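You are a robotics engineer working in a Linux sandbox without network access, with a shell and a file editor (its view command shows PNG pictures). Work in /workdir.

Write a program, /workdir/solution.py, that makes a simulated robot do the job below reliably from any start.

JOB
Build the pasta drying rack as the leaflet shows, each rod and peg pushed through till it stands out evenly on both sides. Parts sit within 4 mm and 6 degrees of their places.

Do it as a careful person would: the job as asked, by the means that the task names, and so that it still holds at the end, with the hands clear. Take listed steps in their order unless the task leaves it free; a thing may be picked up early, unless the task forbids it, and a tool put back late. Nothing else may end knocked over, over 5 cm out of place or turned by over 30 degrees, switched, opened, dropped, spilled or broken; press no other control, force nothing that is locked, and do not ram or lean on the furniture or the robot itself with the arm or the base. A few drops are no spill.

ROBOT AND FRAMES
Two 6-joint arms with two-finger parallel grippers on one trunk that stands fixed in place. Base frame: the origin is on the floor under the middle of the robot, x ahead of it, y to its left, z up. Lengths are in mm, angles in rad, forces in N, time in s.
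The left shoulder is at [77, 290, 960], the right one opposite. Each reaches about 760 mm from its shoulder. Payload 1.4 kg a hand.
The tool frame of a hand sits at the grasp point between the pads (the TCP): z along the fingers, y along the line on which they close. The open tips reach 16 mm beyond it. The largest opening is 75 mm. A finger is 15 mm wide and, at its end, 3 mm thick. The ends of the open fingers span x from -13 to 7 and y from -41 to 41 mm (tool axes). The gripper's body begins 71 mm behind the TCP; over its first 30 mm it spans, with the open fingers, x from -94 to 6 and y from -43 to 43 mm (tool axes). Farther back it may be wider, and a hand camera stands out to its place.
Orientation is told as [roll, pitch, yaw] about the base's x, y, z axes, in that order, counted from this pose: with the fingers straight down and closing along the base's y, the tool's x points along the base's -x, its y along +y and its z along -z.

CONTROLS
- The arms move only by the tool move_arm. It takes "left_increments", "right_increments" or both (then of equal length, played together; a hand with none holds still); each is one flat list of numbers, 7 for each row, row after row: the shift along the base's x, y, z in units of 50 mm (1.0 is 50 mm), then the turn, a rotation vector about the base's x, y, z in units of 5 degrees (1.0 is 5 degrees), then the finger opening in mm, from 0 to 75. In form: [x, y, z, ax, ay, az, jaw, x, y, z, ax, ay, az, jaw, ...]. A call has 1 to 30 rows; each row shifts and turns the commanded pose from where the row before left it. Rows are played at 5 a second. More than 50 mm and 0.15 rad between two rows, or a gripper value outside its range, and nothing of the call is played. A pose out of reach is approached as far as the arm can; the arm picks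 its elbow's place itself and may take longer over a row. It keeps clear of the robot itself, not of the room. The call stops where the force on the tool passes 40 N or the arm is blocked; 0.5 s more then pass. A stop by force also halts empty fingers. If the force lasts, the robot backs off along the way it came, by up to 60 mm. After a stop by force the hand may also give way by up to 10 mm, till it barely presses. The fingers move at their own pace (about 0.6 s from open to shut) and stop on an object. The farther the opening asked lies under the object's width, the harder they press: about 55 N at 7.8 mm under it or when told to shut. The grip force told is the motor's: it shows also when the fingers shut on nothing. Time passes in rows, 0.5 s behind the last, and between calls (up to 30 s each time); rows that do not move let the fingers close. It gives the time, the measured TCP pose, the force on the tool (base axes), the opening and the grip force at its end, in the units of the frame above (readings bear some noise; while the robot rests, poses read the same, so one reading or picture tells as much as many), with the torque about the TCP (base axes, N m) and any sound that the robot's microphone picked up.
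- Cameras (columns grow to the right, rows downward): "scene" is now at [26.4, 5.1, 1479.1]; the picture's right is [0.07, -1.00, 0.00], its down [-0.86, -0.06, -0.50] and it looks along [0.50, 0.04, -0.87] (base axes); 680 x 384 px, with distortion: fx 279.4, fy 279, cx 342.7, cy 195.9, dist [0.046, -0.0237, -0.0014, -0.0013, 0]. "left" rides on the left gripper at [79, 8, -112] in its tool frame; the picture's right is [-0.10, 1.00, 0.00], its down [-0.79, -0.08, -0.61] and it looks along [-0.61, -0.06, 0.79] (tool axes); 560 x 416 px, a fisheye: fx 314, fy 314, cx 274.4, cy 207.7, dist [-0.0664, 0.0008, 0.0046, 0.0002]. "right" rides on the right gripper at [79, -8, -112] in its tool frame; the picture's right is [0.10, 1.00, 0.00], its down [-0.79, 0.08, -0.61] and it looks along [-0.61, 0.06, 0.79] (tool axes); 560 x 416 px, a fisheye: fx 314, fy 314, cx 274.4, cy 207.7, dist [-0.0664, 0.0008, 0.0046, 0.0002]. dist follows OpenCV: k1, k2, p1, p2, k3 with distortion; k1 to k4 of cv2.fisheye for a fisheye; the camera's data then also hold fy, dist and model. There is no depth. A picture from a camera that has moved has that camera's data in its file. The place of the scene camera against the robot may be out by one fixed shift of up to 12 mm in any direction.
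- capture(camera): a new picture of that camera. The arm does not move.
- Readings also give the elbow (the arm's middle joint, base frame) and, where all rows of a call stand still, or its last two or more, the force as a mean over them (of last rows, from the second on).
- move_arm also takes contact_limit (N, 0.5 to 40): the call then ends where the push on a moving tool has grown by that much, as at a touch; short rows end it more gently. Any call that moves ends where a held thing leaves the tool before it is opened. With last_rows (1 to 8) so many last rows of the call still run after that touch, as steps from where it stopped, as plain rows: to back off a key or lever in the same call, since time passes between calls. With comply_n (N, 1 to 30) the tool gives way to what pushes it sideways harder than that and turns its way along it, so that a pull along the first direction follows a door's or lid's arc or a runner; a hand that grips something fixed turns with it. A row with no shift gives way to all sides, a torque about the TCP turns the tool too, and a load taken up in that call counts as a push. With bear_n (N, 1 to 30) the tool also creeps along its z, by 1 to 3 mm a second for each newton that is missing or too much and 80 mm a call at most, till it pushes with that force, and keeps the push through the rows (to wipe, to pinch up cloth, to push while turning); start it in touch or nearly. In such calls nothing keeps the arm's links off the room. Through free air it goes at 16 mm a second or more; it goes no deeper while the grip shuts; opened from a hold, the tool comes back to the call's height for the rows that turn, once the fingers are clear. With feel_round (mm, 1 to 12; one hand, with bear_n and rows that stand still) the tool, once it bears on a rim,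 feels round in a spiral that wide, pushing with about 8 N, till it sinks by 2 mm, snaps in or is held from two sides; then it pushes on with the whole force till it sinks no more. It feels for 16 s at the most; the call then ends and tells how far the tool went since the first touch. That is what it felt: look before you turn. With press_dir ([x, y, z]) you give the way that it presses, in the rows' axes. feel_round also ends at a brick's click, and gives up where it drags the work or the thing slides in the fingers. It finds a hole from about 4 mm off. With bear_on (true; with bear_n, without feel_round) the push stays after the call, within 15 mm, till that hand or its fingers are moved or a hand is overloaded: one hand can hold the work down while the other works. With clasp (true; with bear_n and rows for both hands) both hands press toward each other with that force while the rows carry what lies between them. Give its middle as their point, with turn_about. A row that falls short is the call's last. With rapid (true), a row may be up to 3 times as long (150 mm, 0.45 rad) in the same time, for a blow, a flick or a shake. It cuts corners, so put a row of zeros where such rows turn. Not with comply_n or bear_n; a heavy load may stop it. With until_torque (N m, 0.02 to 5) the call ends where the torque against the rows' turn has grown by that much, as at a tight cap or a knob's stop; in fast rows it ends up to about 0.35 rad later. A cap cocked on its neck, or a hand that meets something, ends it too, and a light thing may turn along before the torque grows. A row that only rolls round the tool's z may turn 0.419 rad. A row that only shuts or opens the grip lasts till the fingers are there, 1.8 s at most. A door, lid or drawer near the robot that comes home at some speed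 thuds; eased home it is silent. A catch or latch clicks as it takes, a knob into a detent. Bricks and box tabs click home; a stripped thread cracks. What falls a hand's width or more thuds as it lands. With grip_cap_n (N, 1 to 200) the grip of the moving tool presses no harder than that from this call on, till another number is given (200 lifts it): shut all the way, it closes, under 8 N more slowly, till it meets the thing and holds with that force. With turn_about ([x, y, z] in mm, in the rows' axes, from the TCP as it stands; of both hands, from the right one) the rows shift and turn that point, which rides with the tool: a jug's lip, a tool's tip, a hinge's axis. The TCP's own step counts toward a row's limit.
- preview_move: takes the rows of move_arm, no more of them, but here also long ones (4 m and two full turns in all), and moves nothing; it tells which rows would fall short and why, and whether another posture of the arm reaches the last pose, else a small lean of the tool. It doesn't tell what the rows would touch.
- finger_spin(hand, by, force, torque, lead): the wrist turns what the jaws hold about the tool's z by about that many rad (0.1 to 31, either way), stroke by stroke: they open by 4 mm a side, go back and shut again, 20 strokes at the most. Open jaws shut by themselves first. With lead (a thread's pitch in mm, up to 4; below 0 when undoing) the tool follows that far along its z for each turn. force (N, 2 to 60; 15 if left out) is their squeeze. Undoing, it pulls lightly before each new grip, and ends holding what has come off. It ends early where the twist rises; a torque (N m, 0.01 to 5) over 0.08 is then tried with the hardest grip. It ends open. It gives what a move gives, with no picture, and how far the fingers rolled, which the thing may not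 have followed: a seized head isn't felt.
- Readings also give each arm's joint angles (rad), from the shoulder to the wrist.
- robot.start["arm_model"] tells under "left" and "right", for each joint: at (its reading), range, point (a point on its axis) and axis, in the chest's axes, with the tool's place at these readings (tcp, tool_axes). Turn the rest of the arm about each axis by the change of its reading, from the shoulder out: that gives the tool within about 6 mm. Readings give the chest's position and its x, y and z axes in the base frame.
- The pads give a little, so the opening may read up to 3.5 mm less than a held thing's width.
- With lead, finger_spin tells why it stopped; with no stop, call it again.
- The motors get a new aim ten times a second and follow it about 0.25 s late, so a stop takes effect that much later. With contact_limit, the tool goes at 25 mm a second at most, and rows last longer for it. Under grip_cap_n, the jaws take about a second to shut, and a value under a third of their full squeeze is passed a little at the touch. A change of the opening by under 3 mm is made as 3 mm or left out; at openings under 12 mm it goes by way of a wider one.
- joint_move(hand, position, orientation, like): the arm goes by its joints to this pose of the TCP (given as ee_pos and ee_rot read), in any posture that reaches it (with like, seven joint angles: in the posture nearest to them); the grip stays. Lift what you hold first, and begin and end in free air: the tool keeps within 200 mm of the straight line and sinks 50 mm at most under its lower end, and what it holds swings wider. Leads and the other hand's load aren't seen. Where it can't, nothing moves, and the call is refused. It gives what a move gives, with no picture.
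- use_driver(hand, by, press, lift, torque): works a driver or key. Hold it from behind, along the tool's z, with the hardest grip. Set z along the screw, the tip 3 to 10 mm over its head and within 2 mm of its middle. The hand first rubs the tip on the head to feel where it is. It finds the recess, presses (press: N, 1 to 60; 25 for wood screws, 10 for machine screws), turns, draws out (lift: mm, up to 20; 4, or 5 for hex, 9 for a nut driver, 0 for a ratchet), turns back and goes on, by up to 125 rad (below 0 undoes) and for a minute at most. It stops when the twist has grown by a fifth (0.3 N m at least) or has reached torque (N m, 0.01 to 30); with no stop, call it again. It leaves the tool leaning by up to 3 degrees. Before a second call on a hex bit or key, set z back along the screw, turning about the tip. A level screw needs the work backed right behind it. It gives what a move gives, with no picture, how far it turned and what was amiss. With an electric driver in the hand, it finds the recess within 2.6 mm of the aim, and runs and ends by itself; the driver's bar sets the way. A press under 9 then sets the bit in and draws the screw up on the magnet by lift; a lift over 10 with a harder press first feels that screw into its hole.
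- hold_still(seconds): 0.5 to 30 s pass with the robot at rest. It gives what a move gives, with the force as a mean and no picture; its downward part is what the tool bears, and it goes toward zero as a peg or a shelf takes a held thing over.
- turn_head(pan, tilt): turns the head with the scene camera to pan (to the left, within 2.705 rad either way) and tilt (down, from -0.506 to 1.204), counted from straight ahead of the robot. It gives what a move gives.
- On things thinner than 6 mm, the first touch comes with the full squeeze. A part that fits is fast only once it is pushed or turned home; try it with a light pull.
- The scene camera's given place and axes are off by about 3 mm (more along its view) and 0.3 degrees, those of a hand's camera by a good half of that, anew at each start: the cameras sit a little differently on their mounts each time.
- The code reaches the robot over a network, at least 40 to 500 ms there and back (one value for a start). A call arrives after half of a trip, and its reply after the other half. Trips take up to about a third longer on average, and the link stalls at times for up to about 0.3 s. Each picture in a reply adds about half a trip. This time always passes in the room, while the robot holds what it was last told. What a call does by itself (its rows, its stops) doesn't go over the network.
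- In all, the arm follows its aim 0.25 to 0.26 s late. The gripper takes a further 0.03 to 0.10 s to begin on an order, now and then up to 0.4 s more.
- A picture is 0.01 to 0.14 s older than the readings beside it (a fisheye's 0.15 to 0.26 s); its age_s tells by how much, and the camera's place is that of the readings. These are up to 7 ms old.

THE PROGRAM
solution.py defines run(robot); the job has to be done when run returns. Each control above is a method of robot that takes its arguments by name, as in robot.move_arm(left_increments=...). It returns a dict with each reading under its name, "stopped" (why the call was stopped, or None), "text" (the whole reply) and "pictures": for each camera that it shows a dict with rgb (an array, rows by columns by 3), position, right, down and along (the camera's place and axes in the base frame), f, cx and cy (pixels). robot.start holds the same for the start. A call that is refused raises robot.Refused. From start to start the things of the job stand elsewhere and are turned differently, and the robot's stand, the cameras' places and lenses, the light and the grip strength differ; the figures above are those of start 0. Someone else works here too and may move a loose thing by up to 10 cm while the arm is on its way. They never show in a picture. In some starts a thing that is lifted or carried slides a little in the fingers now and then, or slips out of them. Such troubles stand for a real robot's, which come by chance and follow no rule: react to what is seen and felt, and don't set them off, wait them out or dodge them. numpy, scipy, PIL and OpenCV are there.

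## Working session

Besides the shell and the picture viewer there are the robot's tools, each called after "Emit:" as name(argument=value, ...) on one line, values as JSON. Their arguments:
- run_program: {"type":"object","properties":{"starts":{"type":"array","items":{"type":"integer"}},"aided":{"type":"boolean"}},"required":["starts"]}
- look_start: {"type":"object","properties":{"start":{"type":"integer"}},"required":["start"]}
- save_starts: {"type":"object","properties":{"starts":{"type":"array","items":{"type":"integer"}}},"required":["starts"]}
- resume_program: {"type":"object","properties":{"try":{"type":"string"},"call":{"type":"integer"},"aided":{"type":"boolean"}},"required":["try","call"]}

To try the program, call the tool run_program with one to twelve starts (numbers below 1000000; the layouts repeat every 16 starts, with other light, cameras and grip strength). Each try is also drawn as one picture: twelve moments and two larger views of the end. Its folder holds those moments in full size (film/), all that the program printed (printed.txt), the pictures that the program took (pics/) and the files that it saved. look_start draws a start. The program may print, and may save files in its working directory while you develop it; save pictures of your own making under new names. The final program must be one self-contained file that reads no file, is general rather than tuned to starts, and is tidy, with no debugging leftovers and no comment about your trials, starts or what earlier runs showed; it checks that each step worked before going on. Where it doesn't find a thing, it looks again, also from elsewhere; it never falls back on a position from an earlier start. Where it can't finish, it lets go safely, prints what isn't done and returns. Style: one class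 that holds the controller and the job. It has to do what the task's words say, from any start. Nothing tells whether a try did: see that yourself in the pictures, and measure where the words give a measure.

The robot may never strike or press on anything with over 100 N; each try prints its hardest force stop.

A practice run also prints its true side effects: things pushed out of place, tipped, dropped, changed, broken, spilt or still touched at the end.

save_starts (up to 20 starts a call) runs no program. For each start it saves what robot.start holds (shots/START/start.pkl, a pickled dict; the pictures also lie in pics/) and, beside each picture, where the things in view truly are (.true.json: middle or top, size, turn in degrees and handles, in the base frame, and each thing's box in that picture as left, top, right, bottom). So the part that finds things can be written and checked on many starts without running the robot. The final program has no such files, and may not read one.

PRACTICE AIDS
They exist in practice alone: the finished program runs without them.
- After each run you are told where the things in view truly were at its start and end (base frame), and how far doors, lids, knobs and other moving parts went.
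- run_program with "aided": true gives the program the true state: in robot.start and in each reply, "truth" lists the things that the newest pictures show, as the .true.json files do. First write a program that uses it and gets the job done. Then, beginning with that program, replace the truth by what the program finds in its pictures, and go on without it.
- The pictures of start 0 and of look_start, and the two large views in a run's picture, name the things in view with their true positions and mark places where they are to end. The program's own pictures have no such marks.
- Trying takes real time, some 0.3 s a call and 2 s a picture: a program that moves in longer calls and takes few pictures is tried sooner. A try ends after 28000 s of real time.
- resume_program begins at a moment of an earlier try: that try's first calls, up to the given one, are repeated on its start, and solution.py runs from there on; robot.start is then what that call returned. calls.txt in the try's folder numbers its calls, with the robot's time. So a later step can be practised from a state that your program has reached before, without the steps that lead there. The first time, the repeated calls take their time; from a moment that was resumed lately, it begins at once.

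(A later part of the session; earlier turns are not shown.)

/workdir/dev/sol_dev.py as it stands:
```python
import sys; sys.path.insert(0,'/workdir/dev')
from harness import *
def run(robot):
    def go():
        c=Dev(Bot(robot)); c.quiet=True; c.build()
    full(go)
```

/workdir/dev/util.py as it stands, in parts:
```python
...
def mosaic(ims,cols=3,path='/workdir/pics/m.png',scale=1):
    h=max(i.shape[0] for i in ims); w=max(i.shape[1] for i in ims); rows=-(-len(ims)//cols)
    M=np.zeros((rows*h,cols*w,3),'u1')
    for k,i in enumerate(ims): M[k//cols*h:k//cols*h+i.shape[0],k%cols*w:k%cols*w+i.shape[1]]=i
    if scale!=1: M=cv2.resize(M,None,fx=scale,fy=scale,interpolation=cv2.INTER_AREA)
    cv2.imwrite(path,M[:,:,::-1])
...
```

```bash
cd /workdir/dev; cat > chk2.py <<'E'
"""lines: start | base x y yaw | beam | up | up | peg | peg | 5 rods (x y yaw each)"""
import sys,numpy as np
for l in sys.stdin:
    if not l.strip(): continue
    f=l.split('|'); v=[np.array(x.split(),float) for x in f[1:]]; b=v[0]; a=np.radians(b[2]); R=np.array([[np.cos(a),np.sin(a)],[-np.sin(a),np.cos(a)]])
    out=[]
    for k,p in enumerate(v[1:]):
        q=R@(p[:2]-b[:2]); places=[0] if k==0 else [-112,112] if k<5 else [-76,-38,0,38,76]
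        along=min(q[1]-np.array(places),key=abs); out.append((np.hypot(along,q[0]),abs((p[2]-b[2]+90)%180-90)))
    out=np.array(out); print(f[0],'worst mm: frame %.1f pegs %.1f rods %.1f; worst deg %.0f'%(out[:3,0].max(),out[3:5,0].max(),out[5:,0].max(),out[:,1].max()))
E
python chk2.py <<'E'
300|444 -52 107|443 -52 -73|337 -85 -73|551 -18 -73|551 -17 108|337 -85 108|516 -29 -73|480 -41 -73|443 -53 -73|370 -74 -73|407 -63 -73
301|582 -12 88|582 -11 88|470 -8 -92|694 -15 -92|694 -16 -92|469 -9 -92|658 -14 -92|619 -13 -92|582 -10 -92|544 -10 -92|506 -8 -92
302|428 59 86|429 60 86|540 52 -94|317 67 -94|540 53 -94|317 67 -94|504 54 -94|467 56 -94|429 61 -94|391 63 -94|353 65 -94
303|546 90 -94|547 91 -94|658 84 -93|434 97 -93|658 84 -96|435 96 -93|623 87 -94|584 89 -93|546 90 -94|509 92 -94|471 95 -94
304|559 46 -95|559 47 -95|447 56 -95|671 38 -95|670 36 -94|447 53 -94|635 42 -95|597 45 -94|559 47 -95|522 51 -95|484 54 -94
305|517 -121 -104|517 -121 76|626 -148 -104|408 -94 -104|626 -149 -103|409 -93 -105|591 -140 -104|554 -130 -104|517 -120 76|481 -111 76|443 -103 76
306|410 -83 95|411 -84 -85|299 -93 -85|522 -74 -85|299 -93 -85|522 -74 -85|486 -77 -86|448 -81 -85|335 -92 95|373 -86 -85|411 -84 -85
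307|421 91 -113|421 92 -113|318 135 -113|525 48 -113|524 47 -113|319 135 -113|491 62 -113|458 78 -113|421 91 -113|387 107 -113|352 122 -113
308|479 59 -78|479 59 -78|589 82 -78|369 36 -78|589 82 -76|369 35 -78|553 74 -78|517 67 -78|479 59 -78|442 52 -78|405 43 -78
309|446 -31 -74|446 -30 -74|554 1 -74|339 -62 -74|554 0 -74|339 -63 -72|519 -11 -74|483 -21 -74|446 -32 -74|410 -41 -74|374 -52 -73
310|557 -41 104|557 -41 -76|666 -14 -76|448 -68 -76|665 -14 -76|449 -69 -76|631 -25 -76|594 -34 -76|556 -40 -76|520 -52 -76|484 -60 -76
311|507 -36 77|507 -36 -103|617 -61 -103|398 -11 -103|617 -60 -103|398 -12 -103|582 -52 -103|544 -44 -103|507 -35 -103|434 -18 -103|471 -28 77
E
```

```text
300 worst mm: frame 1.3 pegs 2.3 rods 1.4; worst deg 1
301 worst mm: frame 1.0 pegs 1.4 rods 2.0; worst deg 0
302 worst mm: frame 1.4 pegs 1.8 rods 2.2; worst deg 0
303 worst mm: frame 1.8 pegs 2.0 rods 2.6; worst deg 2
304 worst mm: frame 1.8 pegs 2.8 rods 2.6; worst deg 1
305 worst mm: frame 0.3 pegs 1.1 rods 1.2; worst deg 1
306 worst mm: frame 1.4 pegs 0.9 rods 2.5; worst deg 1
307 worst mm: frame 1.2 pegs 1.1 rods 2.7; worst deg 0
308 worst mm: frame 0.5 pegs 0.8 rods 0.9; worst deg 2
309 worst mm: frame 1.2 pegs 1.3 rods 1.1; worst deg 2
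310 worst mm: frame 0.3 pegs 1.1 rods 2.4; worst deg 0
311 worst mm: frame 0.9 pegs 1.5 rods 1.4; worst deg 0
```

View /workdir/runs/058_start306/film.png

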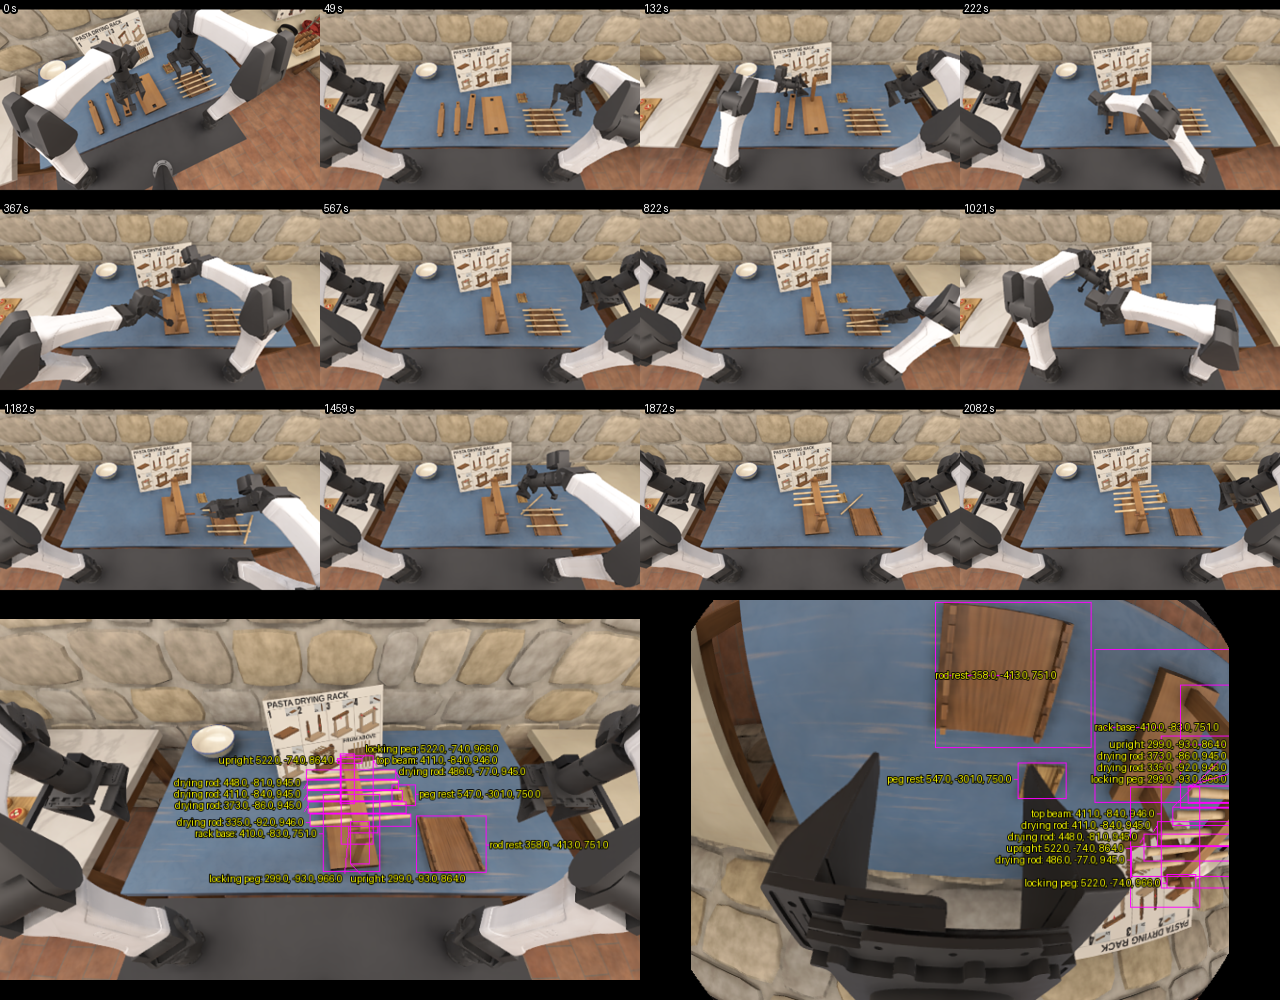

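```bash
cd /workdir/runs; ls 058_start303 | head; cat 058_start303/printed.txt; awk '{print $4}' 058_start303/calls.txt | sort | uniq -c; cd /workdir/dev; cat > t73.py <<'E'
"""scene pictures of a run: t73.py RUN..."""
import sys,glob,cv2,os
from util import mosaic
ims=[]
for d in sys.argv[1:]:
    for f in sorted(glob.glob(f'/workdir/runs/{d}/pics/*_scene.png'))[2:]:
        im=cv2.imread(f)[60:300,140:540,::-1].copy(); cv2.putText(im,d[-3:]+':'+os.path.basename(f)[:3],(5,20),0,0.6,(255,255,0),2); ims.append(im)
print(len(ims)); mosaic(ims,4)
E
python t73.py 058_start300 058_start303 058_start304 058_start306 058_start308 058_start309 058_start311
```

```text
calls.txt
film
film.png
pics
printed.txt
solution.py
Trouble: the left arm was stopped on its way.
Trouble: the beam cannot be seen in the expected place.
The rack is built.
    296 capture
    340 move_arm
      1 turn_head
19
```

View /workdir/pics/m.png

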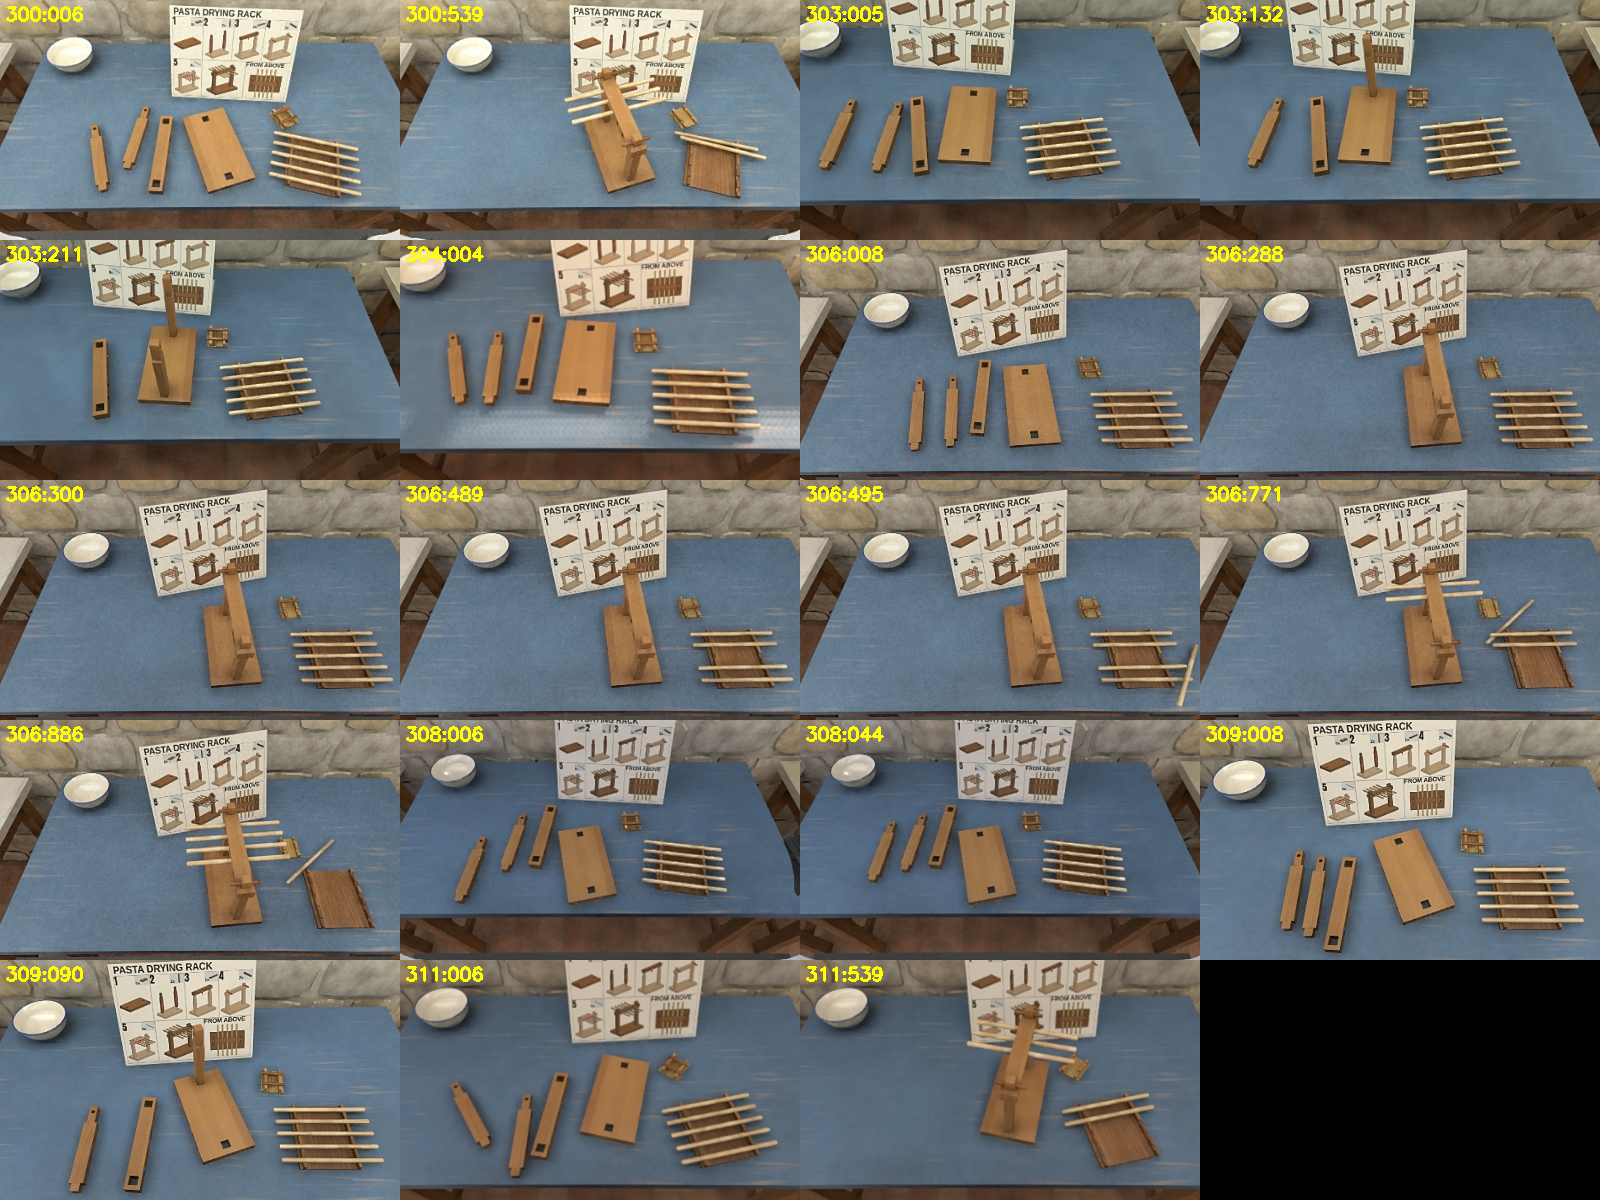

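```bash
cd /workdir/dev; export OMP_NUM_THREADS=1 OPENBLAS_NUM_THREADS=1; cp sol_dev.py ../solution.py
```

```text
(no output)
```

Emit:
run_program(starts=[303,306,308,309,312,313,314,315,316,317,318,319])

```text
start 303: the program ran to its end; ended at 1480 s after 710 calls; force stops 0; side effects: none; picture: runs/059_start303/film.png
truly, at the start (base frame, mm): rack base middle [546.0, 90.0, 751.0], turned -94.0 degrees; top beam middle [504.0, 240.0, 754.0], turned -79.0 degrees; upright middle [500.0, 329.0, 751.0], turned -3.0 degrees; locking peg middle [633.0, -61.0, 761.0], turned -92.0 degrees; upright middle [510.0, 476.0, 751.0], turned -2.0 degrees; locking peg middle [673.0, -62.0, 761.0], turned -92.0 degrees; drying rod middle [382.0, -212.0, 762.0], turned -83.0 degrees; drying rod middle [420.0, -207.0, 762.0], turned -83.0 degrees; drying rod middle [457.0, -202.0, 762.0], turned -83.0 degrees; drying rod middle [495.0, -197.0, 762.0], turned -83.0 degrees; drying rod middle [533.0, -193.0, 762.0], turned -83.0 degrees; rod rest middle [457.0, -202.0, 751.0], turned -83.0 degrees
truly, at the end (base frame, mm): rack base middle [546.0, 90.0, 751.0], turned -94.0 degrees; top beam middle [546.0, 91.0, 946.0], turned -94.0 degrees; upright middle [658.0, 84.0, 864.0], turned -94.0 degrees; locking peg middle [658.0, 82.0, 966.0], turned -94.0 degrees; upright middle [435.0, 97.0, 864.0], turned -94.0 degrees; locking peg middle [434.0, 97.0, 966.0], turned -93.0 degrees; drying rod middle [623.0, 87.0, 945.0], turned -93.0 degrees; drying rod middle [584.0, 89.0, 945.0], turned -94.0 degrees; drying rod middle [546.0, 90.0, 945.0], turned -94.0 degrees; drying rod middle [509.0, 93.0, 946.0], turned -94.0 degrees; drying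 rod middle [470.0, 95.0, 945.0], turned -93.0 degrees; rod rest middle [457.0, -202.0, 751.0], turned -83.0 degrees
[140] STOPPED move_arm stopped in row 6 (left hand): the held thing left the tool; the commanded pose is now the measured one
Trouble: the upright 0 slipped out of the fingers.
Trouble: the rod 0 cannot be seen in the expected place.
The rack is built.
real 1582 s

start 306: the program ran to its end; ended at 1274 s after 617 calls; force stops 0; side effects: none; picture: runs/059_start306/film.png
truly, at the start (base frame, mm): rack base middle [409.0, -81.0, 751.0], turned 94.0 degrees; top beam middle [435.0, 73.0, 754.0], turned -93.0 degrees; upright middle [387.0, 165.0, 751.0], turned 6.0 degrees; locking peg middle [527.0, -302.0, 761.0], turned -86.0 degrees; upright middle [376.0, 271.0, 751.0], turned 8.0 degrees; locking peg middle [567.0, -300.0, 761.0], turned -86.0 degrees; drying rod middle [282.0, -412.0, 762.0], turned -89.0 degrees; drying rod middle [320.0, -411.0, 762.0], turned -89.0 degrees; drying rod middle [358.0, -411.0, 762.0], turned -89.0 degrees; drying rod middle [396.0, -410.0, 762.0], turned -89.0 degrees; drying rod middle [434.0, -409.0, 762.0], turned -89.0 degrees; rod rest middle [358.0, -411.0, 751.0], turned -89.0 degrees; peg rest middle [547.0, -301.0, 750.0], turned -86.0 degrees
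truly, at the end (base frame, mm): rack base middle [409.0, -81.0, 751.0], turned 94.0 degrees; top beam middle [409.0, -81.0, 946.0], turned -86.0 degrees; upright middle [297.0, -89.0, 864.0], turned -86.0 degrees; locking peg middle [520.0, -72.0, 966.0], turned -87.0 degrees; upright middle [521.0, -73.0, 864.0], turned -86.0 degrees; locking peg middle [297.0, -89.0, 966.0], turned -86.0 degrees; drying rod middle [484.0, -77.0, 945.0], turned -86.0 degrees; drying rod middle [446.0, -80.0, 945.0], turned -86.0 degrees; drying rod middle [409.0, -83.0, 945.0], turned -86.0 degrees; drying rod middle [371.0, -83.0, 945.0], turned -86.0 degrees; drying rod middle [333.0, -86.0, 945.0], turned -86.0 degrees; rod rest middle [358.0, -411.0, 751.0], turned -89.0 degrees; peg rest middle [547.0, -302.0, 750.0], turned -89.0 degrees
Trouble: the peg 0 cannot be taken.
Trouble: the peg 0 cannot be taken.
Trouble: the peg 0 cannot be taken.
Trouble: the peg 0 cannot be taken.
Trouble: the peg 0 cannot be taken.
Trouble: the peg 0 cannot be taken.
The rack is built.
real 1401 s

start 308: the program ran to its end; ended at 1099 s after 555 calls; force stops 0; side effects: none; picture: runs/059_start308/film.png
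truly, at the start (base frame, mm): rack base middle [479.0, 59.0, 751.0], turned -78.0 degrees; top beam middle [591.0, 211.0, 754.0], turned -96.0 degrees; upright middle [563.0, 310.0, 751.0], turned -4.0 degrees; locking peg middle [638.0, -107.0, 761.0], turned -87.0 degrees; upright middle [455.0, 428.0, 751.0], turned -1.0 degrees; locking peg middle [678.0, -105.0, 761.0], turned -87.0 degrees; drying rod middle [387.0, -254.0, 762.0], turned -98.0 degrees; drying rod middle [424.0, -259.0, 762.0], turned -98.0 degrees; drying rod middle [462.0, -265.0, 762.0], turned -98.0 degrees; drying rod middle [499.0, -270.0, 762.0], turned -98.0 degrees; drying rod middle [537.0, -275.0, 762.0], turned -98.0 degrees; rod rest middle [462.0, -265.0, 751.0], turned -98.0 degrees
truly, at the end (base frame, mm): rack base middle [479.0, 59.0, 751.0], turned -78.0 degrees; top beam middle [479.0, 59.0, 946.0], turned -78.0 degrees; upright middle [369.0, 36.0, 864.0], turned -78.0 degrees; locking peg middle [588.0, 82.0, 966.0], turned -76.0 degrees; upright middle [589.0, 82.0, 864.0], turned -78.0 degrees; locking peg middle [369.0, 36.0, 966.0], turned -78.0 degrees; drying rod middle [553.0, 74.0, 945.0], turned -78.0 degrees; drying rod middle [517.0, 66.0, 945.0], turned -78.0 degrees; drying rod middle [479.0, 60.0, 945.0], turned -78.0 degrees; drying rod middle [442.0, 50.0, 945.0], turned -78.0 degrees; drying rod middle [404.0, 44.0, 945.0], turned -78.0 degrees; rod rest middle [461.0, -264.0, 751.0], turned -98.0 degrees
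Trouble: the upright 1 cannot be seen in the expected place.
The rack is built.
real 1232 s

start 309: the program ran to its end; ended at 1120 s after 611 calls; force stops 0; side effects: none; picture: runs/059_start309/film.png
truly, at the start (base frame, mm): rack base middle [450.0, -25.0, 751.0], turned -70.0 degrees; top beam middle [357.0, 165.0, 754.0], turned -94.0 degrees; upright middle [381.0, 241.0, 751.0], turned 2.0 degrees; locking peg middle [545.0, -218.0, 761.0], turned -96.0 degrees; upright middle [400.0, 306.0, 751.0], turned 4.0 degrees; locking peg middle [585.0, -222.0, 761.0], turned -96.0 degrees; drying rod middle [301.0, -338.0, 762.0], turned -90.0 degrees; drying rod middle [339.0, -338.0, 762.0], turned -90.0 degrees; drying rod middle [377.0, -338.0, 762.0], turned -90.0 degrees; drying rod middle [415.0, -338.0, 762.0], turned -90.0 degrees; drying rod middle [453.0, -337.0, 762.0], turned -90.0 degrees; rod rest middle [377.0, -338.0, 751.0], turned -90.0 degrees; peg rest middle [565.0, -220.0, 750.0], turned -96.0 degrees
truly, at the end (base frame, mm): rack base middle [450.0, -26.0, 751.0], turned -70.0 degrees; top beam middle [450.0, -26.0, 946.0], turned -70.0 degrees; upright middle [556.0, 11.0, 864.0], turned -71.0 degrees; locking peg middle [556.0, 12.0, 966.0], turned -70.0 degrees; upright middle [344.0, -64.0, 864.0], turned -71.0 degrees; locking peg middle [345.0, -64.0, 966.0], turned -70.0 degrees; drying rod middle [521.0, 0.0, 945.0], turned -70.0 degrees; drying rod middle [486.0, -12.0, 945.0], turned -70.0 degrees; drying rod middle [450.0, -25.0, 945.0], turned -70.0 degrees; drying rod middle [413.0, -38.0, 945.0], turned -70.0 degrees; drying rod middle [378.0, -50.0, 946.0], turned -70.0 degrees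; rod rest middle [376.0, -338.0, 751.0], turned -90.0 degrees
The rack is built.
real 1251 s

start 312: the program ran to its end; ended at 1370 s after 639 calls; force stops 0; side effects: none; picture: runs/059_start312/film.png
truly, at the start (base frame, mm): rack base middle [546.0, -106.0, 751.0], turned -98.0 degrees; top beam middle [532.0, 42.0, 754.0], turned -89.0 degrees; upright middle [591.0, 138.0, 751.0], turned -8.0 degrees; locking peg middle [660.0, -319.0, 761.0], turned -90.0 degrees; upright middle [566.0, 251.0, 751.0], turned -12.0 degrees; locking peg middle [700.0, -319.0, 761.0], turned -90.0 degrees; drying rod middle [373.0, -391.0, 762.0], turned -100.0 degrees; drying rod middle [410.0, -398.0, 762.0], turned -100.0 degrees; drying rod middle [448.0, -404.0, 762.0], turned -100.0 degrees; drying rod middle [485.0, -411.0, 762.0], turned -100.0 degrees; drying rod middle [522.0, -418.0, 762.0], turned -100.0 degrees; rod rest middle [448.0, -404.0, 751.0], turned -100.0 degrees
truly, at the end (base frame, mm): rack base middle [546.0, -103.0, 751.0], turned -99.0 degrees; top beam middle [547.0, -103.0, 946.0], turned -99.0 degrees; upright middle [436.0, -86.0, 864.0], turned -99.0 degrees; locking peg middle [657.0, -119.0, 966.0], turned -99.0 degrees; upright middle [657.0, -121.0, 864.0], turned -99.0 degrees; locking peg middle [435.0, -87.0, 966.0], turned -99.0 degrees; drying rod middle [621.0, -114.0, 945.0], turned -99.0 degrees; drying rod middle [584.0, -109.0, 945.0], turned -99.0 degrees; drying rod middle [547.0, -104.0, 945.0], turned -99.0 degrees; drying rod middle [508.0, -98.0, 945.0], turned -99.0 degrees; drying rod middle [471.0, -90.0, 945.0], turned -99.0 degrees; rod rest middle [448.0, -404.0, 751.0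], turned -100.0 degrees
Trouble: the upright 0 cannot be seen in the expected place.
Trouble: the beam cannot be seen in the expected place.
The rack is built.
real 1396 s

start 313: the program ran to its end; ended at 1283 s after 636 calls; force stops 0; side effects: none; picture: runs/059_start313/film.png
truly, at the start (base frame, mm): rack base middle [560.0, -60.0, 751.0], turned 85.0 degrees; top beam middle [577.0, 130.0, 754.0], turned -97.0 degrees; upright middle [558.0, 218.0, 751.0], turned 1.0 degrees; locking peg middle [702.0, -270.0, 761.0], turned -88.0 degrees; upright middle [536.0, 325.0, 751.0], turned 15.0 degrees; locking peg middle [742.0, -268.0, 761.0], turned -88.0 degrees; drying rod middle [436.0, -357.0, 762.0], turned -90.0 degrees; drying rod middle [474.0, -357.0, 762.0], turned -90.0 degrees; drying rod middle [512.0, -357.0, 762.0], turned -90.0 degrees; drying rod middle [550.0, -357.0, 762.0], turned -90.0 degrees; drying rod middle [588.0, -358.0, 762.0], turned -90.0 degrees; rod rest middle [512.0, -357.0, 751.0], turned -90.0 degrees
truly, at the end (base frame, mm): rack base middle [559.0, -60.0, 751.0], turned 85.0 degrees; top beam middle [559.0, -60.0, 946.0], turned 85.0 degrees; upright middle [448.0, -51.0, 864.0], turned -95.0 degrees; locking peg middle [671.0, -70.0, 966.0], turned -93.0 degrees; upright middle [671.0, -69.0, 864.0], turned -95.0 degrees; locking peg middle [448.0, -50.0, 966.0], turned -95.0 degrees; drying rod middle [636.0, -66.0, 945.0], turned -95.0 degrees; drying rod middle [597.0, -62.0, 945.0], turned -95.0 degrees; drying rod middle [560.0, -60.0, 945.0], turned -95.0 degrees; drying rod middle [522.0, -57.0, 945.0], turned -95.0 degrees; drying rod middle [483.0, -53.0, 946.0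], turned -95.0 degrees; rod rest middle [511.0, -357.0, 751.0], turned -90.0 degrees
The rack is built.
real 1336 s

start 314: the program ran to its end; ended at 1278 s after 594 calls; force stops 0; side effects: none; picture: runs/059_start314/film.png
truly, at the start (base frame, mm): rack base middle [550.0, -123.0, 751.0], turned 86.0 degrees; top beam middle [542.0, 11.0, 754.0], turned -86.0 degrees; upright middle [513.0, 102.0, 751.0], turned 14.0 degrees; locking peg middle [622.0, -337.0, 761.0], turned -94.0 degrees; upright middle [562.0, 245.0, 751.0], turned -7.0 degrees; locking peg middle [662.0, -340.0, 761.0], turned -94.0 degrees; drying rod middle [401.0, -367.0, 762.0], turned -90.0 degrees; drying rod middle [439.0, -367.0, 762.0], turned -90.0 degrees; drying rod middle [477.0, -367.0, 762.0], turned -90.0 degrees; drying rod middle [515.0, -366.0, 762.0], turned -90.0 degrees; drying rod middle [553.0, -366.0, 762.0], turned -90.0 degrees; rod rest middle [477.0, -367.0, 751.0], turned -90.0 degrees
truly, at the end (base frame, mm): rack base middle [550.0, -123.0, 751.0], turned 86.0 degrees; top beam middle [550.0, -123.0, 946.0], turned -94.0 degrees; upright middle [662.0, -131.0, 864.0], turned -94.0 degrees; locking peg middle [662.0, -131.0, 966.0], turned -94.0 degrees; upright middle [439.0, -115.0, 864.0], turned -94.0 degrees; locking peg middle [438.0, -116.0, 966.0], turned -93.0 degrees; drying rod middle [626.0, -128.0, 945.0], turned -94.0 degrees; drying rod middle [588.0, -126.0, 945.0], turned -94.0 degrees; drying rod middle [551.0, -123.0, 945.0], turned -94.0 degrees; drying rod middle [512.0, -120.0, 945.0], turned -94.0 degrees; drying rod middle [474.0, -117.0, 945.0], turned -94.0 degrees; rod rest middle [477.0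, -367.0, 751.0], turned -90.0 degrees
Trouble: the upright 0 cannot be seen in the expected place.
The rack is built.
real 1271 s

start 315: the program ran to its end; ended at 1228 s after 604 calls; force stops 0; side effects: none; picture: runs/059_start315/film.png
truly, at the start (base frame, mm): rack base middle [518.0, 61.0, 751.0], turned -86.0 degrees; top beam middle [554.0, 258.0, 754.0], turned -91.0 degrees; upright middle [565.0, 324.0, 751.0], turned 1.0 degrees; locking peg middle [610.0, -112.0, 761.0], turned -89.0 degrees; upright middle [642.0, 428.0, 751.0], turned 24.0 degrees; locking peg middle [650.0, -112.0, 761.0], turned -89.0 degrees; drying rod middle [357.0, -168.0, 762.0], turned -94.0 degrees; drying rod middle [395.0, -171.0, 762.0], turned -94.0 degrees; drying rod middle [433.0, -173.0, 762.0], turned -94.0 degrees; drying rod middle [471.0, -176.0, 762.0], turned -94.0 degrees; drying rod middle [509.0, -179.0, 762.0], turned -94.0 degrees; rod rest middle [433.0, -173.0, 751.0], turned -94.0 degrees
truly, at the end (base frame, mm): rack base middle [518.0, 61.0, 751.0], turned -86.0 degrees; top beam middle [518.0, 61.0, 946.0], turned -86.0 degrees; upright middle [630.0, 68.0, 864.0], turned -86.0 degrees; locking peg middle [630.0, 68.0, 966.0], turned -86.0 degrees; upright middle [406.0, 54.0, 864.0], turned -86.0 degrees; locking peg middle [406.0, 53.0, 966.0], turned -86.0 degrees; drying rod middle [593.0, 66.0, 945.0], turned -87.0 degrees; drying rod middle [555.0, 63.0, 945.0], turned -86.0 degrees; drying rod middle [517.0, 61.0, 945.0], turned -86.0 degrees; drying rod middle [480.0, 58.0, 945.0], turned -86.0 degrees; drying rod middle [442.0, 58.0, 945.0], turned -86.0 degrees; rod rest middle [434.0, -173.0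, 751.0], turned -94.0 degrees
[534] STOPPED move_arm stopped in row 14 (right hand): the held thing left the tool; the commanded pose is now the measured one
Trouble: the rod 1 slipped out of the fingers.
The rack is built.
real 1322 s

start 316: the program ran to its end; ended at 1165 s after 590 calls; force stops 0; side effects: none; picture: runs/059_start316/film.png
truly, at the start (base frame, mm): rack base middle [444.0, -52.0, 751.0], turned 108.0 degrees; top beam middle [424.0, 123.0, 754.0], turned -93.0 degrees; upright middle [488.0, 208.0, 751.0], turned -7.0 degrees; locking peg middle [546.0, -302.0, 761.0], turned -66.0 degrees; upright middle [413.0, 321.0, 751.0], turned 19.0 degrees; locking peg middle [582.0, -286.0, 761.0], turned -66.0 degrees; drying rod middle [312.0, -333.0, 762.0], turned -105.0 degrees; drying rod middle [349.0, -343.0, 762.0], turned -105.0 degrees; drying rod middle [386.0, -353.0, 762.0], turned -105.0 degrees; drying rod middle [422.0, -362.0, 762.0], turned -105.0 degrees; drying rod middle [459.0, -372.0, 762.0], turned -105.0 degrees; rod rest middle [386.0, -353.0, 751.0], turned -105.0 degrees; peg rest middle [564.0, -294.0, 750.0], turned -66.0 degrees
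truly, at the end (base frame, mm): rack base middle [444.0, -52.0, 751.0], turned 107.0 degrees; top beam middle [444.0, -51.0, 946.0], turned -73.0 degrees; upright middle [337.0, -85.0, 864.0], turned -73.0 degrees; locking peg middle [551.0, -18.0, 966.0], turned 109.0 degrees; upright middle [551.0, -18.0, 864.0], turned -73.0 degrees; locking peg middle [338.0, -86.0, 966.0], turned 108.0 degrees; drying rod middle [516.0, -29.0, 945.0], turned -73.0 degrees; drying rod middle [480.0, -40.0, 945.0], turned -73.0 degrees; drying rod middle [443.0, -51.0, 945.0], turned -73.0 degrees; drying rod middle [408.0, -62.0, 946.0], turned -73.0 degrees; drying rod middle [371.0, -73.0, 945.0], turned -72.0 degrees; rod rest middle [386.0, -353.0, 751.0], turned -105.0 degrees; peg rest middle [565.0, -294.0, 750.0], turned -65.0 degrees
The rack is built.
real 1237 s

start 317: the program ran to its end; ended at 1494 s after 621 calls; force stops 0; side effects: none; picture: runs/059_start317/film.png
truly, at the start (base frame, mm): rack base middle [582.0, -12.0, 751.0], turned 88.0 degrees; top beam middle [599.0, 158.0, 754.0], turned -76.0 degrees; upright middle [549.0, 269.0, 751.0], turned 1.0 degrees; locking peg middle [656.0, -194.0, 761.0], turned -89.0 degrees; upright middle [538.0, 353.0, 751.0], turned -3.0 degrees; locking peg middle [696.0, -193.0, 761.0], turned -89.0 degrees; drying rod middle [402.0, -238.0, 762.0], turned -98.0 degrees; drying rod middle [440.0, -243.0, 762.0], turned -98.0 degrees; drying rod middle [477.0, -248.0, 762.0], turned -98.0 degrees; drying rod middle [515.0, -254.0, 762.0], turned -98.0 degrees; drying rod middle [553.0, -259.0, 762.0], turned -98.0 degrees; rod rest middle [477.0, -248.0, 751.0], turned -98.0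 degrees
truly, at the end (base frame, mm): rack base middle [582.0, -12.0, 751.0], turned 88.0 degrees; top beam middle [582.0, -12.0, 946.0], turned -92.0 degrees; upright middle [470.0, -9.0, 864.0], turned -92.0 degrees; locking peg middle [694.0, -14.0, 966.0], turned -91.0 degrees; upright middle [694.0, -15.0, 864.0], turned -92.0 degrees; locking peg middle [470.0, -9.0, 966.0], turned -92.0 degrees; drying rod middle [658.0, -13.0, 945.0], turned -92.0 degrees; drying rod middle [620.0, -13.0, 945.0], turned -92.0 degrees; drying rod middle [583.0, -12.0, 945.0], turned -92.0 degrees; drying rod middle [545.0, -11.0, 945.0], turned -92.0 degrees; drying rod middle [507.0, -9.0, 945.0], turned -92.0 degrees; rod rest middle [476.0, -248.0, 751.0], turned -98.0 degrees
The rack is built.
real 1427 s

start 318: the program ran to its end; ended at 1410 s after 634 calls; force stops 0; side effects: none; picture: runs/059_start318/film.png
truly, at the start (base frame, mm): rack base middle [428.0, 59.0, 751.0], turned 86.0 degrees; top beam middle [447.0, 182.0, 754.0], turned 89.0 degrees; upright middle [426.0, 304.0, 751.0], turned -23.0 degrees; locking peg middle [554.0, -97.0, 761.0], turned -71.0 degrees; upright middle [495.0, 460.0, 751.0], turned 0.0 degrees; locking peg middle [592.0, -84.0, 761.0], turned -71.0 degrees; drying rod middle [326.0, -218.0, 762.0], turned -91.0 degrees; drying rod middle [364.0, -219.0, 762.0], turned -91.0 degrees; drying rod middle [402.0, -219.0, 762.0], turned -91.0 degrees; drying rod middle [440.0, -219.0, 762.0], turned -91.0 degrees; drying rod middle [478.0, -220.0, 762.0], turned -91.0 degrees; rod rest middle [402.0, -219.0, 751.0], turned -91.0 degrees; peg rest middle [573.0, -91.0, 750.0], turned -71.0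 degrees
truly, at the end (base frame, mm): rack base middle [428.0, 59.0, 751.0], turned 86.0 degrees; top beam middle [429.0, 59.0, 946.0], turned 86.0 degrees; upright middle [540.0, 52.0, 864.0], turned -94.0 degrees; locking peg middle [540.0, 51.0, 966.0], turned -93.0 degrees; upright middle [317.0, 67.0, 864.0], turned -94.0 degrees; locking peg middle [317.0, 65.0, 966.0], turned -94.0 degrees; drying rod middle [505.0, 55.0, 945.0], turned -94.0 degrees; drying rod middle [467.0, 56.0, 945.0], turned -94.0 degrees; drying rod middle [429.0, 59.0, 945.0], turned -94.0 degrees; drying rod middle [392.0, 61.0, 945.0], turned -94.0 degrees; drying rod middle [354.0, 65.0, 945.0], turned -94.0 degrees; rod rest middle [401.0, -219.0, 751.0], turned -91.0 degrees
The rack is built.
real 1455 s

start 319: the program ran to its end; ended at 1456 s after 709 calls; force stops 0; side effects: none; picture: runs/059_start319/film.png
truly, at the start (base frame, mm): rack base middle [546.0, 90.0, 751.0], turned -94.0 degrees; top beam middle [504.0, 240.0, 754.0], turned -79.0 degrees; upright middle [500.0, 329.0, 751.0], turned -3.0 degrees; locking peg middle [633.0, -61.0, 761.0], turned -92.0 degrees; upright middle [510.0, 476.0, 751.0], turned -2.0 degrees; locking peg middle [673.0, -62.0, 761.0], turned -92.0 degrees; drying rod middle [382.0, -212.0, 762.0], turned -83.0 degrees; drying rod middle [420.0, -207.0, 762.0], turned -83.0 degrees; drying rod middle [457.0, -202.0, 762.0], turned -83.0 degrees; drying rod middle [495.0, -197.0, 762.0], turned -83.0 degrees; drying rod middle [533.0, -193.0, 762.0], turned -83.0 degrees; rod rest middle [457.0, -202.0, 751.0], turned -83.0 degrees
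truly, at the end (base frame, mm): rack base middle [548.0, 91.0, 751.0], turned -92.0 degrees; top beam middle [549.0, 92.0, 946.0], turned -93.0 degrees; upright middle [660.0, 87.0, 864.0], turned -92.0 degrees; locking peg middle [660.0, 88.0, 966.0], turned -91.0 degrees; upright middle [437.0, 96.0, 864.0], turned -92.0 degrees; locking peg middle [436.0, 96.0, 966.0], turned -92.0 degrees; drying rod middle [625.0, 90.0, 945.0], turned -93.0 degrees; drying rod middle [586.0, 91.0, 945.0], turned -93.0 degrees; drying rod middle [548.0, 91.0, 945.0], turned -93.0 degrees; drying rod middle [511.0, 93.0, 945.0], turned -93.0 degrees; drying rod middle [472.0, 95.0, 946.0], turned -93.0 degrees; rod rest middle [457.0, -202.0, 751.0], turned -83.0 degrees
[145] STOPPED move_arm stopped in row 8 (left hand): the held thing left the tool; the commanded pose is now the measured one
Trouble: the beam slipped out of the fingers.
Trouble: the rod 3 cannot be seen in the expected place.
The rack is built.
real 1554 s
```

```bash
cd /workdir/dev; export OMP_NUM_THREADS=1 OPENBLAS_NUM_THREADS=1; awk '/DONE beam/,/DONE peg/' ../runs/059_start306/log.txt | cut -c1-150 | head -80; grep -c "cannot be taken" ../runs/05[0-9]_*/log.txt | grep -v ":0"
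```

```text
[133] DONE beam t=280 real=264
[133] tip peg 0 [  -6.1  -184.14 -206.5 ] [ 0.08  0.   -2.24] [2.52 0.75 0.84]
[139] see right bae:0.99/503 pe0:0.65/193 pe1:0.71/194
[142] see right ro0:0.91/416 pe0:0.59/209 pe1:0.76/198
[142] grasp peg 0 25 [ 0.88 -0.49 -1.36]
[143] grasp peg 0 0 [0.07 1.38 0.13]
[144] closed peg 0 8.8
[147] see right bae:0.99/773 bem:0.99/693 up0:0.64/259 up1:0.97/539
[150] sight ['peg 0', 'upright 0'] [] [0.39 0.53 0.4 ]
[153] see right bae:0.99/749 bem:0.99/867 up0:0.68/251 up1:0.98/453
[153] tip peg 0 [ 1.36 -4.97  2.08] [ 0.12 -0.11 -0.04] [0.29 0.51 0.29]
[156] tip peg 0 [-0.36  0.69 -0.23] [-0.06 -0.07  0.07] [0.27 0.48 0.27]
[159] see right bae:1.00/689 bem:0.97/1013 up0:0.76/271 pe0:0.65/93
[159] tip peg 0 [-0.26 12.82 -0.75] [-0.14 -0.14 -0.28] [0.28 0.56 0.5 ]
[161] tip peg 0 [ 0.3  12.77  0.22] [ 4.19  0.01 -2.79] [0.28 0.56 0.5 ]
[162] inspect peg 0 [] [ 1.   49.33  0.  ]
[163] see right bae:1.00/699 bem:0.98/1251 up0:0.90/423 up1:0.95/508 pe0:0.50/168
[163] inspect peg 0 [] [  0.5  168.31  13.46]
[163] tip peg 0 [ 0.25 12.49  0.25] [ 4.59  0.   -2.71] [0.25 0.46 0.34]
[172] see right bem:0.53/326
[172] grasp peg 0 25 [-0.54 -0.95 -0.75]
[173] grasp peg 0 0 [ 1.56 -0.25  0.17]
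[174] closed peg 0 8.6
[174] tip peg 0 [-0.39 13.    0.11] [ 2.18 -0.01 -0.09] [1.19 2.26 3.35]
[178] sight ['peg 0', 'upright 0'] [] [0.17 1.87 0.41]
[180] sight ['peg 0', 'upright 0'] [] [0.17 1.68 0.41]
[182] sight ['peg 0', 'upright 0'] [] [0.17 1.35 0.41]
[182] tip peg 0 [ 0.23 13.64 -0.13] [ 3.61 -0.18 -0.18] [0.17 1.35 0.41]
[186] see left bem:0.95/491 pe0:0.60/54
[187] tip peg 0 [-0.31 27.8  -0.18] [-0.38 -0.12  0.24] [0.22 0.2  0.5 ]
[187] drive 16.178291327427413 0.0 18.203616253979057 [0. 0. 0.]
[189] swivel peg 0 -4 [ 0.43 56.74] [ 0.47 57.3 ]
[189] see left bem:0.95/479 pe0:0.43/57
[191] swivel peg 0 -7 [ 0.57 58.27] [ 0.45 57.89]
[191] see left bem:0.95/476 pe0:0.57/58
[191] tip peg 0 [-0.59 36.45 -0.28] [-0.31 -0.03  0.11] [0.21 0.2  0.55]
[191] drive 9.101808126989528 1.4177274485861506 9.548362744909944 [0. 0. 0.]
[193] swivel peg 0 -11 [ 0.43 71.15] [ 0.81 52.84]
[194] tip peg 0 [-0.05 46.79 -8.41] [-8.   -0.19  0.01] [0.17 0.24 1.08]
[194] drive 0.0 1.7303156811304419 -0.7869035053602786 [0. 0. 0.]
[194] tip peg 0 [-0.05 46.79 -8.41] [-8.   -0.19  0.01] [0.17 0.24 1.08]
[196] tip peg 0 [-0.05 46.79 -8.41] [-8.   -0.18  0.01] [0.17 0.24 1.08]
Trouble: the peg 0 cannot be taken.
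[200] see left bae:0.55/644 bem:0.65/625 up0:0.74/255 pe0:0.46/99
[204] tip peg 0 [ 0.12 47.69 -7.05] [-6.11 -0.09 -0.43] [2.01 2.14 0.53]
Trouble: the peg 0 cannot be taken.
[207] see left bae:0.72/705 bem:0.90/635 up0:0.72/224 pe0:0.50/93
[209] tip peg 0 [  0.19  48.15 -10.49] [-11.63  -0.37  -0.08] [1.15 0.71 1.08]
Trouble: the peg 0 cannot be taken.
[212] see left bae:0.69/778 bem:0.93/702 up0:0.75/202 pe0:0.48/105
[214] tip peg 0 [  0.36  48.56 -11.18] [-12.9   -0.41  -0.65] [1.27 0.78 1.09]
Trouble: the peg 0 cannot be taken.
[217] slide peg 0 -16.333333333333332 [ 5.83 14.52] [-4.46 -8.71] False
[217] see left bae:0.96/742 bem:0.94/496 pe0:0.63/69
[219] tip peg 0 [ 1.09 48.39 -6.98] [-5.43  0.01 -2.02] [1.5  1.6  0.72]
Trouble: the peg 0 cannot be taken.
[224] tip peg 0 [-0.26 45.14 -4.23] [-2.25  0.01 -1.43] [1.01 1.43 1.29]
Trouble: the peg 0 cannot be taken.
[227] see left bae:0.91/726 bem:0.92/1018 pe0:0.68/67
[229] tip peg 0 [ 1.17 43.65 -2.36] [ 0.14  0.05 -4.34] [1.12 1.33 1.12]
[230] inspect peg 0 [] [0. 0. 0.]
[231] inspect peg 0 [] [ 0.68 37.1   5.66]
[234] see right bem:0.93/552 pe0:0.39/124
[234] inspect peg 0 ['peg 0'] [  0.39 123.69   1.66]
[237] inspect peg 0 [] [  1.   126.05  23.72]
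[237] tip peg 0 [-0.61 46.46 -1.14] [-0.52  0.   -0.23] [0.47 0.61 1.17]
[237] DONE peg 0 t=580 real=571
../runs/052_start214/log.txt:1
../runs/059_start306/log.txt:6
```

```bash
cd /workdir; ls; ls dev | head -100; wc -l solution.py dev/final_058.py src/*.py
```

```text
dev
pics
runs
shots
solution.py
src
src_027
src_036
src_042
src_050
src_057
start0
__pycache__
build.py
calib.pkl
chk.py
chk2.py
ctl.py
e1.py
e2.py
e3.py
e9.py
ed.py
final.py
final_042.py
final_050.py
final_058.py
harness.py
lib.py
measure.py
rack.py
rack036.py
refit.py
selfcol.pkl
show.py
sim.py
sol_dev.py
sol_res.py
sol_shift.py
sol_swivel.py
t1.py
t10.py
t11.py
t12.py
t13.py
t14.py
t15.py
t16.py
t17.py
t18.py
t19.py
t2.py
t20.py
t21.py
t22.py
t23.py
t3.py
t30.py
t31.py
t32.py
t33.py
t34.py
t35.py
t36.py
t37.py
t38.py
t4.py
t40.py
t41.py
t42.py
t43.py
t44.py
t45.py
t46.py
t47.py
t48.py
t49.py
t5.py
t50.py
t51.py
t52.py
t53.py
t54.py
t55.py
t56.py
t57.py
t58.py
t59.py
t6.py
t60.py
t61.py
t62.py
t63.py
t64.py
t7.py
t70.py
t71.py
t72.py
t73.py
t8.py
t9.py
util.py
     6 solution.py
  2000 dev/final_058.py
   490 src/a_geometry.py
    84 src/b_head.py
   303 src/c_filter.py
   137 src/d_search.py
   191 src/d_seeing.py
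   189 src/e_motion.py
   207 src/f_holding.py
   276 src/g_fitting.py
   140 src/h_job.py
  4023 total
```

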